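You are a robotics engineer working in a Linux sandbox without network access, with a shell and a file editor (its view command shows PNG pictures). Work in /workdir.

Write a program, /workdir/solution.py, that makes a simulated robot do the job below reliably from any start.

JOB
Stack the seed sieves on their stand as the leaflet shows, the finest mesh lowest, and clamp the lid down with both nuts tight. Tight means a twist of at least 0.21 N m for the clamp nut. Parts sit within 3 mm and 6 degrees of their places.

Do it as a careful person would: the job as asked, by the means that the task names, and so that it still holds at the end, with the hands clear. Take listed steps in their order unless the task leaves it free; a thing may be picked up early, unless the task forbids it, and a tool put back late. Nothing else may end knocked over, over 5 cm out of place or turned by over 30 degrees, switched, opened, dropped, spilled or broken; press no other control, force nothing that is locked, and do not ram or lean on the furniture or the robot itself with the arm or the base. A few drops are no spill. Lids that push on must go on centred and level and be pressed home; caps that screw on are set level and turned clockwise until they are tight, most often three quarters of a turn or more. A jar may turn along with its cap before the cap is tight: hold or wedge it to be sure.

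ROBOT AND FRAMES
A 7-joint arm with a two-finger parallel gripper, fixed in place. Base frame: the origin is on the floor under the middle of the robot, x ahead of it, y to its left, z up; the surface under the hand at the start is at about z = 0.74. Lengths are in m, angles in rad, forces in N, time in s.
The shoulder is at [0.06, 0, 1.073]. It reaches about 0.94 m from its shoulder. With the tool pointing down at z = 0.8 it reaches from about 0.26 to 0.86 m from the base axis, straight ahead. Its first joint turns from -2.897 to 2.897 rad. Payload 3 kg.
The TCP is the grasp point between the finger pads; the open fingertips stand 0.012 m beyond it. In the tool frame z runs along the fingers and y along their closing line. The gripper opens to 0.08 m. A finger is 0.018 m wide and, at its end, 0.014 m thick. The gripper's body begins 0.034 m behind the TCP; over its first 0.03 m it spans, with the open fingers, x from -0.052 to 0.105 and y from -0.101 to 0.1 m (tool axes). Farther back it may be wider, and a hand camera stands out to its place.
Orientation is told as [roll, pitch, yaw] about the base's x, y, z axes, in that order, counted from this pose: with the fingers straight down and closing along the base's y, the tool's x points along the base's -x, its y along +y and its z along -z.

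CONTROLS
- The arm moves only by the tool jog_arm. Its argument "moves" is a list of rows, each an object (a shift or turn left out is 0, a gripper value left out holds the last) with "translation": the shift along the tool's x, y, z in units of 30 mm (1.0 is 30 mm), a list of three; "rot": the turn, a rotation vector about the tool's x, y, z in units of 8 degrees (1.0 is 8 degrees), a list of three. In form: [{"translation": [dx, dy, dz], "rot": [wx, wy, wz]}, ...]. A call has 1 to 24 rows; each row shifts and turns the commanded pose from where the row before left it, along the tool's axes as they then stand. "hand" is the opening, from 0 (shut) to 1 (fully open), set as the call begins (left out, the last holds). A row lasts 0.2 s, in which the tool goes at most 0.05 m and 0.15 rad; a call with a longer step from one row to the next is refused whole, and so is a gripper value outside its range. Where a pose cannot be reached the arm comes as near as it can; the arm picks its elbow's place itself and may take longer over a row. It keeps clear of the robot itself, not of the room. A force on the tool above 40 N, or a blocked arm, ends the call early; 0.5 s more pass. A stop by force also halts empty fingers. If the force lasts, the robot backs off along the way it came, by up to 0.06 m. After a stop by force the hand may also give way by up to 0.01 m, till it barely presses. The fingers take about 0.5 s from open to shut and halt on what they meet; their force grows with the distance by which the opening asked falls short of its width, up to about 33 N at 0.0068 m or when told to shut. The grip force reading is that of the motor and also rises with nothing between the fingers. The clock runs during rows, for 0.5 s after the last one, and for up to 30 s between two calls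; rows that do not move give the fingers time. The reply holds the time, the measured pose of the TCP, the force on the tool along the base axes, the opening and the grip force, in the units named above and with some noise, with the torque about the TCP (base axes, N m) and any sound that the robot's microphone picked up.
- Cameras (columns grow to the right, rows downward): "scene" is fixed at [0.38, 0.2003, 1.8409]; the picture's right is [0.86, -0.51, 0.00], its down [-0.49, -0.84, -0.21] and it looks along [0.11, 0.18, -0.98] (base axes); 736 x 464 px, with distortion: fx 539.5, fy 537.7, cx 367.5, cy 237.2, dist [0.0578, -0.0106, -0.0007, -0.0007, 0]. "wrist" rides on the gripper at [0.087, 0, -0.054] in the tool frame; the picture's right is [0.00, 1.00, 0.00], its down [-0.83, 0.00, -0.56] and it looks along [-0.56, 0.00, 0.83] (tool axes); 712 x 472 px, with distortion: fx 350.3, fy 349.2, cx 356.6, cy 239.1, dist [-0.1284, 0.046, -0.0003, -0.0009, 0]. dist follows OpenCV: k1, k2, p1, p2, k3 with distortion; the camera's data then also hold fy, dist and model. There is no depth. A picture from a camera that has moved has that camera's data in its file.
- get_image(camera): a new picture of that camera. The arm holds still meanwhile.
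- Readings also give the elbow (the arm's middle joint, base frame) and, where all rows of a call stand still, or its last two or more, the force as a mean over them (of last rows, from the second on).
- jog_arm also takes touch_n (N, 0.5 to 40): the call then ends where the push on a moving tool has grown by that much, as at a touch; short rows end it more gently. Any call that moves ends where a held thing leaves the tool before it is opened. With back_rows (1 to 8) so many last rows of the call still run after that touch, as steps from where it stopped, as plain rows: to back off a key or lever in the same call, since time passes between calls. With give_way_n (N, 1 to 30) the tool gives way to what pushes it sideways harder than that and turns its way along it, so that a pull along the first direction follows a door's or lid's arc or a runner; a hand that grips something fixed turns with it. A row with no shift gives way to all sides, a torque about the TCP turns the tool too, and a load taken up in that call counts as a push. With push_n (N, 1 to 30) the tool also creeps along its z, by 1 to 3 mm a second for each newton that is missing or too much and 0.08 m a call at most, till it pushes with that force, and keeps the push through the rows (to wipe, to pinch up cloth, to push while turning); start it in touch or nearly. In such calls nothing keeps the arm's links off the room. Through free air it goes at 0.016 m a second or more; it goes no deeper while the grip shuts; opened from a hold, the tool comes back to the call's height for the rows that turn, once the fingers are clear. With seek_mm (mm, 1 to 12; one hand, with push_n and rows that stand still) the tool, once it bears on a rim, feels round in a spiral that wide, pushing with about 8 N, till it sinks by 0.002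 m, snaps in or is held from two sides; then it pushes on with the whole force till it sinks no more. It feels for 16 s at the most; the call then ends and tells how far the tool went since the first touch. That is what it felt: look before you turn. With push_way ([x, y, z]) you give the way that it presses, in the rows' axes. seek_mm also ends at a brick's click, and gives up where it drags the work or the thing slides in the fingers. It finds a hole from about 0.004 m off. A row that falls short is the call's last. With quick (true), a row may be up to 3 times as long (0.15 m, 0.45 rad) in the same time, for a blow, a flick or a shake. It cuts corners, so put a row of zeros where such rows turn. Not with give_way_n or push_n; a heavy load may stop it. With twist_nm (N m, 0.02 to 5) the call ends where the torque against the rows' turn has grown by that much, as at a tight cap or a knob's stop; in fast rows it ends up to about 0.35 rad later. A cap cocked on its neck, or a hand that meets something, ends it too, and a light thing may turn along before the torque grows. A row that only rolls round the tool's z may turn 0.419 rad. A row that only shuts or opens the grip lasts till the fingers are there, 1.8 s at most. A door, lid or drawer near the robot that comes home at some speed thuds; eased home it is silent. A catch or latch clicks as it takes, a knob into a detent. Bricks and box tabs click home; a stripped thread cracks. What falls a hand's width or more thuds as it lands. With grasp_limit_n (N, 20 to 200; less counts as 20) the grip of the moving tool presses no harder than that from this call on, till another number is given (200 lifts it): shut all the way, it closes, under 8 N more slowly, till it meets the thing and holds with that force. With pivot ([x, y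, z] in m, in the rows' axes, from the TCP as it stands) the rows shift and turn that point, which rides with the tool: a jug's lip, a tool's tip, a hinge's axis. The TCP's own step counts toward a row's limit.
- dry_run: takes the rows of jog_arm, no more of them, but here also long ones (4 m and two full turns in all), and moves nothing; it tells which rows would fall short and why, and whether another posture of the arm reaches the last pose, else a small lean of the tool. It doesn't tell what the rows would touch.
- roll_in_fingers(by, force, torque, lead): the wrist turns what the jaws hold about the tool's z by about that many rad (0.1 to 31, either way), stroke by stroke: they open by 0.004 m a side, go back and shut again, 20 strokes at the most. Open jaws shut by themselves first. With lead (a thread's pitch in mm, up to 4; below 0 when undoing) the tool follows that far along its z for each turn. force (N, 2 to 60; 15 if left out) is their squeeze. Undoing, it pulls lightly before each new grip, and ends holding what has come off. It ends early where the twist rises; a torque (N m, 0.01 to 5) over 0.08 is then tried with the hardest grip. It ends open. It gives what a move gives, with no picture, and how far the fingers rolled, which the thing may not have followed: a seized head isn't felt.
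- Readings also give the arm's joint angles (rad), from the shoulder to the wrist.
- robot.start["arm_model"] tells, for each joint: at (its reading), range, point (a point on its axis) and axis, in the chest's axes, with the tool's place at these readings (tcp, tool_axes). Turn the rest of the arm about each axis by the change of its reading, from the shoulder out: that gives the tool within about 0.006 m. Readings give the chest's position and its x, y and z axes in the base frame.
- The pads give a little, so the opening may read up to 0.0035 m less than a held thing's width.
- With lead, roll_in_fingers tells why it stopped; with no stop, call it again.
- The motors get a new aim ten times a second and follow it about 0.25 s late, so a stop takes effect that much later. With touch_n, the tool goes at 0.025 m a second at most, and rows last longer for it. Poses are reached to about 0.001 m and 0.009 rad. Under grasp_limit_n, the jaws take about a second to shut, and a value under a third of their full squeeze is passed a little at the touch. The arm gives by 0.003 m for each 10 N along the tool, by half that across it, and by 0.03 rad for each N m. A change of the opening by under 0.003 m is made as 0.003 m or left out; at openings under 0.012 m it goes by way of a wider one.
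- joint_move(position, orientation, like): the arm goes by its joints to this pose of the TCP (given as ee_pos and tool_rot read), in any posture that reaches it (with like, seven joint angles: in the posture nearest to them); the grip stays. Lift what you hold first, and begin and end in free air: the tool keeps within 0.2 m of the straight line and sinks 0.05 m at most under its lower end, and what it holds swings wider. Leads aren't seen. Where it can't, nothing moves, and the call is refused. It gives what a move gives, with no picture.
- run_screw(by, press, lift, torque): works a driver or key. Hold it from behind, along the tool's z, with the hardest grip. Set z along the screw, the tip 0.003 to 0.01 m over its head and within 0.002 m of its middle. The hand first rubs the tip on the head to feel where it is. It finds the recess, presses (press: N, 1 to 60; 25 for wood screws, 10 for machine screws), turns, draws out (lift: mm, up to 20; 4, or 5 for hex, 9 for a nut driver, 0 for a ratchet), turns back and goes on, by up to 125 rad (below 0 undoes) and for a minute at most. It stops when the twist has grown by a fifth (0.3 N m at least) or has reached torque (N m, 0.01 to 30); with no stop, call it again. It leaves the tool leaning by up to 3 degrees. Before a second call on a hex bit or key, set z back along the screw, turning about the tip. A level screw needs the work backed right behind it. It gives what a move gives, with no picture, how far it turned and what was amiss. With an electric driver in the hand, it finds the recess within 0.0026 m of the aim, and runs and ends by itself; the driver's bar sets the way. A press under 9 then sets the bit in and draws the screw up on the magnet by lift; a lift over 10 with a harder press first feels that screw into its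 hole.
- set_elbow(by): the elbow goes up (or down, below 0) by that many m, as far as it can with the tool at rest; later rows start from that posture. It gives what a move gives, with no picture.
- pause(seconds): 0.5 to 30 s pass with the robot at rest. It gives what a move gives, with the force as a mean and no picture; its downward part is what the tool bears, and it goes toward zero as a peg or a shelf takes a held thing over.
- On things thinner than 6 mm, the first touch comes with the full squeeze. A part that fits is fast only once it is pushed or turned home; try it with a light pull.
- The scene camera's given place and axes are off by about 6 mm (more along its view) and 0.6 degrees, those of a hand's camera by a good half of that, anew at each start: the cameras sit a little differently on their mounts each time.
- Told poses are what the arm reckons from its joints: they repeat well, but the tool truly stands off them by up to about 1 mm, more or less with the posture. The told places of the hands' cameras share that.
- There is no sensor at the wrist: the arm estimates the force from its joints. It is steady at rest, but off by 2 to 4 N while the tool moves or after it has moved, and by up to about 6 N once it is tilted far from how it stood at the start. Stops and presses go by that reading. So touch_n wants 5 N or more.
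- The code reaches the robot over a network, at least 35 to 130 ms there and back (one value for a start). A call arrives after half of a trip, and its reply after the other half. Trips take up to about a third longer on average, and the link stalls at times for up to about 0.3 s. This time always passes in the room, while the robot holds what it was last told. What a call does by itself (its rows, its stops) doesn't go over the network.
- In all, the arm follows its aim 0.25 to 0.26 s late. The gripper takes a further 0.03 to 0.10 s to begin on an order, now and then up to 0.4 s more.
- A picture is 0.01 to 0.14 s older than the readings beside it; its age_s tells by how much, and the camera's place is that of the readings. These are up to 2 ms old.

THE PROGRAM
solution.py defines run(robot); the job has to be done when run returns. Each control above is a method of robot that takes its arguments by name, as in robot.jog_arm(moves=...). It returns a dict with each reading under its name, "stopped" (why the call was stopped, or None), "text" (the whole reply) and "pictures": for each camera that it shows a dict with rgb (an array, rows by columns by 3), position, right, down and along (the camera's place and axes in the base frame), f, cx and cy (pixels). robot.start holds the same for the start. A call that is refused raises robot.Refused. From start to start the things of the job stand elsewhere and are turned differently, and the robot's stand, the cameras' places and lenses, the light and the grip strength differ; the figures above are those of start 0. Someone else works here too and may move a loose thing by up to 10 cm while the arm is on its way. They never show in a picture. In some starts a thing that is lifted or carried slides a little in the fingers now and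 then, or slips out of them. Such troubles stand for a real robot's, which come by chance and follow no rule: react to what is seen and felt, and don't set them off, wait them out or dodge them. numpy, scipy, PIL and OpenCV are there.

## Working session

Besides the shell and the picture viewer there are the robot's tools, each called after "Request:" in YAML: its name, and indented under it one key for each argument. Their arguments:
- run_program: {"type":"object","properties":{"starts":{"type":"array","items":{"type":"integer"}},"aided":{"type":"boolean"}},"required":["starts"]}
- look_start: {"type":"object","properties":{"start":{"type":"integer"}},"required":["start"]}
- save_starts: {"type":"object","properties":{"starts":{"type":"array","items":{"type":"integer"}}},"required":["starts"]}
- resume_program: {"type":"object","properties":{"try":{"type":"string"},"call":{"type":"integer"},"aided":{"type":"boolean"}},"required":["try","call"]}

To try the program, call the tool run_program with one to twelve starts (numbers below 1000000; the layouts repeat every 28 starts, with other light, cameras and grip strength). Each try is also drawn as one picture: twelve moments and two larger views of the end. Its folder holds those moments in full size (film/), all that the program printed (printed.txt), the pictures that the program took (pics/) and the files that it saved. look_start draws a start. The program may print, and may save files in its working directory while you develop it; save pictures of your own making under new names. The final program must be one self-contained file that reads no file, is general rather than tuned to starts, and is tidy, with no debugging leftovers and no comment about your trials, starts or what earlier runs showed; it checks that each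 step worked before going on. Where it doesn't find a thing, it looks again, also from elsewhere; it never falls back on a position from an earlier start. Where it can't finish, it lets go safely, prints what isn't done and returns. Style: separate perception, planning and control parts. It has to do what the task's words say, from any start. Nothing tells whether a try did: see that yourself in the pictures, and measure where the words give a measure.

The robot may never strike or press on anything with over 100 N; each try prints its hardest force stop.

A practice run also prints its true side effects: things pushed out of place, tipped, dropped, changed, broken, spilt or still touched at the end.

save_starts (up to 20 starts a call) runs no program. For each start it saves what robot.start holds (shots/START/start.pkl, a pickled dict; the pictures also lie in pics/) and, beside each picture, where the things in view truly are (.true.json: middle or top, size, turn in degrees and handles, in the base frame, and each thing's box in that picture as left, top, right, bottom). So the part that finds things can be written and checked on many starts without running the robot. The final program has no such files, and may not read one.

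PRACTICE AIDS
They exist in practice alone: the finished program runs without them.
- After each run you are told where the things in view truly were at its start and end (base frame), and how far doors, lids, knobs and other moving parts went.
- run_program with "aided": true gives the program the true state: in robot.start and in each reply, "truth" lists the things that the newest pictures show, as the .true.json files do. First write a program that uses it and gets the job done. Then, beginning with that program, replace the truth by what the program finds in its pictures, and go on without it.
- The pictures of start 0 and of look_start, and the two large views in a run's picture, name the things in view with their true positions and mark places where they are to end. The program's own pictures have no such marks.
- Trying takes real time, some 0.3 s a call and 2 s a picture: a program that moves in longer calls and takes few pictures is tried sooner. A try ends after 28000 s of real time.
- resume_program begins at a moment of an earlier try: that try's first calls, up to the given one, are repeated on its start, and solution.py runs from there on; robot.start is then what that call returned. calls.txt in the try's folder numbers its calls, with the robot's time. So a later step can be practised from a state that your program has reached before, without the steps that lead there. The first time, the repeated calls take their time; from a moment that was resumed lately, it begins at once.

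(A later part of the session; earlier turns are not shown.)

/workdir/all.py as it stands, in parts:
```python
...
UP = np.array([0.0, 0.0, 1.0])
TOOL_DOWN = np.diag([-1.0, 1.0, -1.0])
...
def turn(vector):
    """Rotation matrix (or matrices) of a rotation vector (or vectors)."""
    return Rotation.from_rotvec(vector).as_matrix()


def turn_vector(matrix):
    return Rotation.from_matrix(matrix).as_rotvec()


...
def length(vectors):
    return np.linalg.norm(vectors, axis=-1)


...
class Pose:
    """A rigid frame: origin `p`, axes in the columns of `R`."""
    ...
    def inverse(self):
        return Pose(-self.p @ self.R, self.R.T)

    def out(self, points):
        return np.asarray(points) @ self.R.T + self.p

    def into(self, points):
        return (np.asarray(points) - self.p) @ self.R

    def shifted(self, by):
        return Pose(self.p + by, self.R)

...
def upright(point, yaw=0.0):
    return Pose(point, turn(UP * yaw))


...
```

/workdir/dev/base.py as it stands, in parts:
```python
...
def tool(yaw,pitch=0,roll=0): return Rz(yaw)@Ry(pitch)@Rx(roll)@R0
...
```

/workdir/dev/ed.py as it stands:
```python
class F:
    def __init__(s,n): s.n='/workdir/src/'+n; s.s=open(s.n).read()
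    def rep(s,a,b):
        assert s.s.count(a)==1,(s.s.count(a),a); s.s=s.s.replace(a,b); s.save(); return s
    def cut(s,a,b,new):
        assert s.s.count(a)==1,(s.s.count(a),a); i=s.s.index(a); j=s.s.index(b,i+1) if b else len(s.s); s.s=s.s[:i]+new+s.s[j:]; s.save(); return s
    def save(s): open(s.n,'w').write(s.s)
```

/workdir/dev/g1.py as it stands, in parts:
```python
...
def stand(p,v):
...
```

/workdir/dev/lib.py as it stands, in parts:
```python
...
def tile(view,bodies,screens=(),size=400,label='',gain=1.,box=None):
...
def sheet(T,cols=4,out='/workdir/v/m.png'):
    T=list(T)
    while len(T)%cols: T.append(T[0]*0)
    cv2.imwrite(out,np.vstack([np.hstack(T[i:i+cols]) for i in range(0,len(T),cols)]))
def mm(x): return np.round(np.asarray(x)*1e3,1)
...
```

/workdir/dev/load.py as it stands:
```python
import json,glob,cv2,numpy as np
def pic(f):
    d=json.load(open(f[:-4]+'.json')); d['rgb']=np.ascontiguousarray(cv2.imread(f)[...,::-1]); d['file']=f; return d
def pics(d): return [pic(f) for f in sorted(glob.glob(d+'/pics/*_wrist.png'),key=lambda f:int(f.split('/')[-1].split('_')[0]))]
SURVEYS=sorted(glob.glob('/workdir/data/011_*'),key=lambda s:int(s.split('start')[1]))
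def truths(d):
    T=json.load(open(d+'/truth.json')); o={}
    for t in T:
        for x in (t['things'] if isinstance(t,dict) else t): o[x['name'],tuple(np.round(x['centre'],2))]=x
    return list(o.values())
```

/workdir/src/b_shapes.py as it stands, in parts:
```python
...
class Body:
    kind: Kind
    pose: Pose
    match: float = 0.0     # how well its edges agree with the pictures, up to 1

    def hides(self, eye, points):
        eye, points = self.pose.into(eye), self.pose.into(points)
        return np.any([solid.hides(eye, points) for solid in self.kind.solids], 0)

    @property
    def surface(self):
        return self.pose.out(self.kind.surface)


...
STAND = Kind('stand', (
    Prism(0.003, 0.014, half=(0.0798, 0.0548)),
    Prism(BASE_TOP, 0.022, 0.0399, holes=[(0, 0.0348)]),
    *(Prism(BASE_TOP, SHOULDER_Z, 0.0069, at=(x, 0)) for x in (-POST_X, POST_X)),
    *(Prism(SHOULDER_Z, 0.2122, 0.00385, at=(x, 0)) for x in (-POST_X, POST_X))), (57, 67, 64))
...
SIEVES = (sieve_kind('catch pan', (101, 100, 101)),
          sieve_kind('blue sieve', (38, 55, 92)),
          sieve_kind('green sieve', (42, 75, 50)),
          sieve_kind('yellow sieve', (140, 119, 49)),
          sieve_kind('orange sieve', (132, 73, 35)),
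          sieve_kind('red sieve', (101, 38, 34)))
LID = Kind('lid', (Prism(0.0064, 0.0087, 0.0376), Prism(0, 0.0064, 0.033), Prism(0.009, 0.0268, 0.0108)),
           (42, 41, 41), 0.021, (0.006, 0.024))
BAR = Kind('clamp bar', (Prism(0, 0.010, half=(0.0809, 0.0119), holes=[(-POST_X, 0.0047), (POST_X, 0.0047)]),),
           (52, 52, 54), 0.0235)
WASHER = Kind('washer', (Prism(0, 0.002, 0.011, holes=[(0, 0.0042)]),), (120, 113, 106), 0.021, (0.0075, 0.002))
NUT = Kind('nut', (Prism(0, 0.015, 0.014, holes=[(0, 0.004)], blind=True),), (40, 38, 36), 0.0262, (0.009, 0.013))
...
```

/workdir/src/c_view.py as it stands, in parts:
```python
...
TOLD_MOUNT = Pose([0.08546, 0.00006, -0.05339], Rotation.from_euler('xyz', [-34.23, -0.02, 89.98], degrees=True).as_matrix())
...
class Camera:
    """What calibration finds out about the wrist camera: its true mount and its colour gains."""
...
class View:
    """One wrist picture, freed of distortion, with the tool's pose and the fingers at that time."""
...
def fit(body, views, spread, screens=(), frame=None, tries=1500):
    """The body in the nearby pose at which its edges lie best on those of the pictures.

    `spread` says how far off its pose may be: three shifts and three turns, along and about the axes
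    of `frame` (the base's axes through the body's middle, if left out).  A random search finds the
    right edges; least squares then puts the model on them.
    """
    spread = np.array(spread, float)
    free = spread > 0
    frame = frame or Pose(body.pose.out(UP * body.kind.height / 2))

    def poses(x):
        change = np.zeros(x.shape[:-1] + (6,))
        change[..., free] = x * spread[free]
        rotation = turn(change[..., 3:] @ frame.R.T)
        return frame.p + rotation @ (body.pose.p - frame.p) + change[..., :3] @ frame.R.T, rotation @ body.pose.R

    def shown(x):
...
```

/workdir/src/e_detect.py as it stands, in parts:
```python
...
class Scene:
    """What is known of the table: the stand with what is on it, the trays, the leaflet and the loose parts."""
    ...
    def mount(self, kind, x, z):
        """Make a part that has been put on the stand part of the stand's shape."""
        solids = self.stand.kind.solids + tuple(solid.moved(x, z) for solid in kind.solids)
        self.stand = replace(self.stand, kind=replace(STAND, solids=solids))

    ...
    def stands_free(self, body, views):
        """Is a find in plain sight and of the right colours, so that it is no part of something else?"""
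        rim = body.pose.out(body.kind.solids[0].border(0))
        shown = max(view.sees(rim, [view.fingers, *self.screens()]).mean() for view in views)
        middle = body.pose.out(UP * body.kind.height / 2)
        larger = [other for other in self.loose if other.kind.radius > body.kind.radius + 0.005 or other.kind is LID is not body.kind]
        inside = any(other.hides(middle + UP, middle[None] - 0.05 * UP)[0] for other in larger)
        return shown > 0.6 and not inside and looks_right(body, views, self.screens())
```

View /workdir/v/m.png

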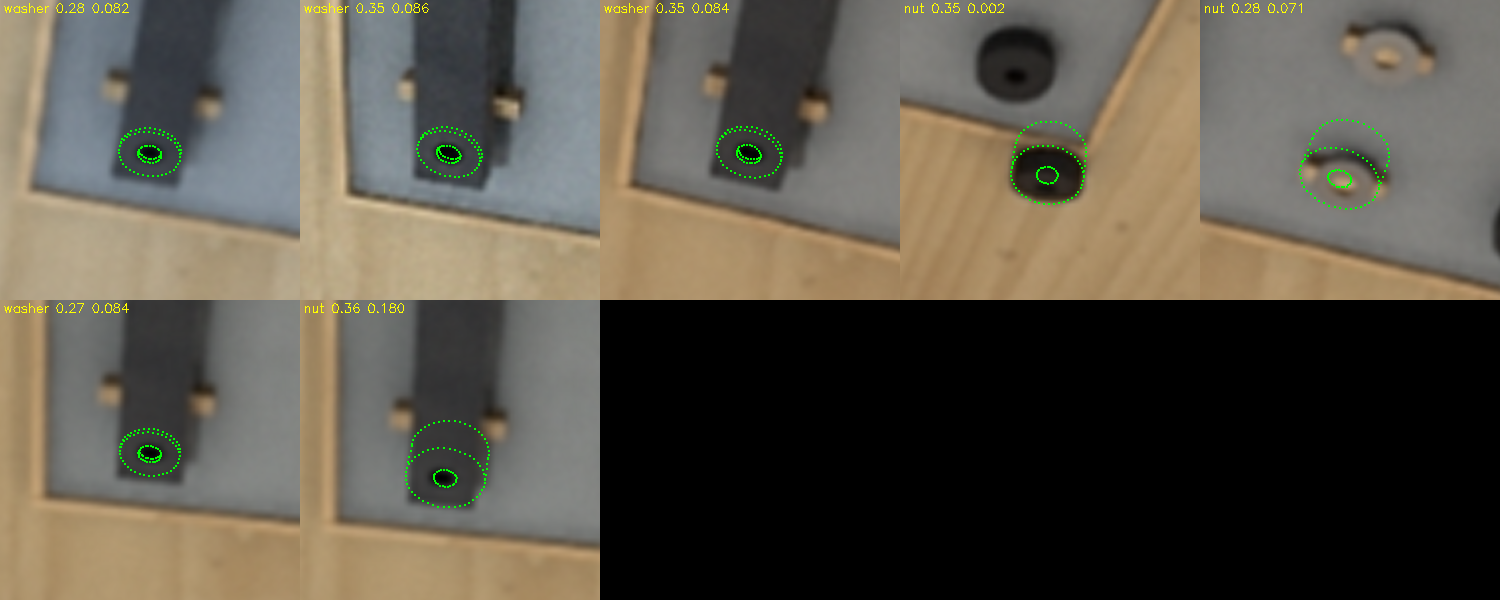

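```bash
cd /workdir/dev && python - <<'E'
from ed import F
f=F('e_detect.py')
f.cut("        middle = body.pose.out(UP * body.kind.height / 2)\n        larger","        return shown",'''        larger = [other for other in (self.stand, *self.loose) if other.kind.radius > body.kind.radius + 0.005]
        inside = any(other.covers(body.pose.p) for other in larger)
''')
F('b_shapes.py').rep('''    @property
    def surface(self):
        return self.pose.out(self.kind.surface)
''','''    def covers(self, point):
        """Is the point within its outline, seen from above?"""
        solid, local = self.kind.solids[0], self.pose.into(point)[:2]
        return length(local) < solid.radius if solid.radius else (abs(local) < solid.half).all()

    @property
    def middle(self):
        return self.pose.out(UP * self.kind.height / 2)

    @property
    def surface(self):
        return self.pose.out(self.kind.surface)
''')
F('c_view.py').rep("Pose(body.pose.out(UP * body.kind.height / 2))","Pose(body.middle)")
E
cat > t8.py <<'E'
from lib import *
cam=Camera(); X=np.array([-0.9,1.18,-3.97,-0.03,4.49,3.32])*1e-3
cam.mount=(TOLD_MOUNT@Pose(X[:3],turn(X[3:]))).shifted([0,0,-.0006])
P=pics('../data/008')[1:]
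sc=Scene(); sc.stand=Body(STAND,upright([.59847,.20677,.74],-1.21878)); S0=sc.stand.pose
items=[(k,[0,-.0365,.024],0,.016+.024*i) for i,k in enumerate(SIEVES)]
items=items[:4]+[(k,p,x,z-.024) for k,p,x,z in items[4:]]+[(LID,[0,0,.024],0,.136),(BAR,[0,0,.010],0,.187),(WASHER,[0,0,.007],-.066,.197),(WASHER,[0,0,.007],.066,.197),(NUT,[0,0,.022],-.066,.206)]
T=[]
for i,(k,p,x,z) in enumerate(items):
    if i==3: continue
    for j,nm in((1,'shut'),(2,'up'),(3,'hover'),(4,'set')):
        v=View(P[7*i+j],cam,k.grip); t=time.time()
        b=fit(Body(k,v.tool@Pose(p,TOOL_DOWN)),[v],[.002,.0004,.002,.02,.08,.02*(k is BAR)],[sc.stand] if j>2 else [],frame=v.tool)
        h=v.tool.inverse()@b.pose
        s=f'{k.name:12} {nm:6}{mm(h.p-p)} {mm(turn_vector(h.R@TOOL_DOWN))} {b.match:.2f} {time.time()-t:.1f}s'
        if j>2:
            st=fit(sc.stand,[v],[.0015,.0015,.001,0,0,.01],[b]); s+=f'  stand {mm(S0.into(st.pose.p))} {mm(st.pose.yaw-S0.yaw)} {st.match:.2f} off {mm(st.pose.into(b.pose.p)-[x,0,z])}'
        print(s)
        if j==3 and i!=2: T.append(tile(v,[b,st],[b,st],size=500,label=k.name,gain=1.5,box=[[200,130],[590,500]] if i>5 else [[100,100],[500,500]]))
    sc.mount(k,x,z)
sheet(T[:3]+T[4:],3)
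E
python t8.py
```

```text
catch pan    shut  [-0.3  0.5  0.3] [-9. -9.  0.] 0.59 0.1s
catch pan    up    [-0.9 -0.5  1.6] [-0.6 -0.5  0. ] 0.47 0.1s
catch pan    hover [-0.4  0.7  0.6] [-14.1  -9.3   0. ] 0.52 0.1s  stand [-0.3 -0.2  0.1] -4.4 0.44 off [ 0.1 -0.2 19.8]
catch pan    set   [-0.1  0.2  0.2] [ 1.5 -5.5 -0. ] 0.51 0.1s  stand [-0.  -0.1  0.2] -5.8 0.42 off [ 0.2  0.7 -0. ]
blue sieve   shut  [0.1 0.2 0.2] [-3.8 -4.8  0. ] 0.51 0.1s
blue sieve   up    [ 0.5  0.2 -0. ] [-3.9  8.6  0. ] 0.50 0.1s
blue sieve   hover [-0.3  0.3  0.5] [-4.4 -3.   0. ] 0.47 0.1s  stand [-0.4  0.  -1.3] -1.3 0.46 off [ 0.1 -0.4 20.8]
blue sieve   set   [ 0.4  0.1 -0.1] [-1.   7.3  0. ] 0.47 0.1s  stand [-0.5 -0.2 -0.6] 0.1 0.44 off [1.1 0.8 0.7]
green sieve  shut  [-0.9  0.6  0.3] [ -9.7 -11.8  -0. ] 0.47 0.1s
green sieve  up    [-0.5  0.1  1.7] [ 8.4  1.4 -0. ] 0.49 0.1s
green sieve  hover [-0.2  0.1  2. ] [-12.2   7.6   0. ] 0.36 0.1s  stand [-0.6 -0.2 -1.4] -1.0 0.47 off [ 0.5  0.2 19.5]
green sieve  set   [-0.2  0.2  2.2] [3.3 7.  0. ] 0.41 0.1s  stand [-0.6 -0.1 -0.8] -1.6 0.47 off [0.4 0.5 0.6]
orange sieve shut  [-0.6  0.5  1.3] [-5.8 -6.4  0. ] 0.52 0.1s
orange sieve up    [-0.6  0.4  1.3] [-5.3 -5.6  0. ] 0.49 0.1s
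orange sieve hover [0.  0.5 1. ] [-6.6 10.1 -0. ] 0.46 0.1s  stand [-0.5  0.4 -0.2] -12.1 0.48 off [ 0.7 -1.  42.9]
orange sieve set   [0.2 0.6 0.9] [-6.1 13.6 -0. ] 0.38 0.1s  stand [-0.3 -0.  -0.3] -9.8 0.48 off [ 0.4 -0.5 19.6]
red sieve    shut  [-0.7  0.2  0.6] [-0.8 -3.5 -0. ] 0.51 0.1s
red sieve    up    [-0.3  0.3  0.3] [-3.6  7.8  0. ] 0.51 0.1s
red sieve    hover [-0.3  0.3  0.4] [-5.5  8.   0. ] 0.46 0.1s  stand [-0.5  0.8 -0.8] -17.6 0.47 off [-0.5 -1.1 44.1]
red sieve    set   [-0.1  0.4  0.3] [-5.4 10.2 -0. ] 0.43 0.1s  stand [-0.6  0.1 -0.1] -8.7 0.48 off [-0.5 -0.1 20.3]
lid          shut  [ 0.1 -0.2 -0.1] [ 4.9 -0.4 -0. ] 0.60 0.1s
lid          up    [ 0.5 -0.2 -0.2] [ 2.7 59.1 -0. ] 0.53 0.1s
lid          hover [ 0.2 -0.1 -0.2] [1.4 1.5 0. ] 0.49 0.1s  stand [-0.3  0.3 -0.4] -6.7 0.46 off [ 0.5 -0.  44.8]
lid          set   [ 0.1 -0.2 -0.1] [ 2.4  1.5 -0. ] 0.53 0.1s  stand [-0.3  0.4 -0.4] -10.4 0.47 off [ 0.7  0.3 22.1]
clamp bar    shut  [ 0.1  0.  -0. ] [-8.4 -0.8 -3.6] 0.50 0.1s
clamp bar    up    [ 0.  -0.   0.1] [-4.  -1.6 -3.4] 0.62 0.1s
clamp bar    hover [ 0. -0.  0.] [-6.2 -0.7 -3. ] 0.66 0.1s  stand [-0.3  0.9 -0.4] -12.5 0.57 off [ 0.8 -0.6 36.4]
clamp bar    set   [-0.9 -0.1  0.5] [ 1.  -0.3 -3.2] 0.58 0.1s  stand [-0.1  0.8 -0.2] -13.7 0.42 off [-0.8 -0.4  0.2]
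washer       shut  [-0.2 -0.1 -0.3] [-2.   2.7 -0. ] 0.72 0.1s
washer       up    [-0.6 -0.1 -0.1] [-3.3  1.7  0. ] 0.58 0.1s
washer       hover [-1.2 -0.1  0.4] [ 2.4 -8.3  0. ] 0.44 0.1s  stand [-0.1  0.5  0.8] -3.7 0.51 off [-0.1  0.2 26.6]
washer       set   [-0.7 -0.1  0.1] [ 2.4 -2.8  0. ] 0.63 0.1s  stand [-0.3  0.8 -0.1] -7.7 0.51 off [-0.1 -0.3  5.5]
washer       shut  [-0.3 -0.1  0.1] [-4.5 -2.3 -0. ] 0.71 0.1s
washer       up    [-0.6 -0.1  0.3] [-4.3 -0.  -0. ] 0.56 0.1s
washer       hover [-0.9 -0.1  1.2] [  3.8 -11.1  -0. ] 0.54 0.1s  stand [0.2 0.3 1.1] 6.4 0.53 off [-0.4  0.2 25. ]
washer       set   [-0.4 -0.   1.1] [15.7 71.5  0. ] 0.51 0.1s  stand [0.3 0.5 0.6] 9.4 0.53 off [-0.5 -0.5 14.1]
nut          shut  [ 1.3 -0.1  0.3] [ 4.7 90.5  0. ] 0.52 0.1s
nut          up    [ 1.5 -0.1  0.2] [ 6.8 90.4 -0. ] 0.48 0.1s
nut          hover [ 0.5 -0.1  0.9] [ 4.7 84.2  0. ] 0.44 0.1s  stand [-0.1  0.8  0.5] -6.1 0.53 off [ 0.4  1.2 10.7]
nut          set   [ 0.3 -0.2  1.1] [ 6.  79.4  0. ] 0.44 0.1s  stand [-0.4  0.7  0.4] -4.0 0.51 off [ 0.1  1.2 -0.5]
```

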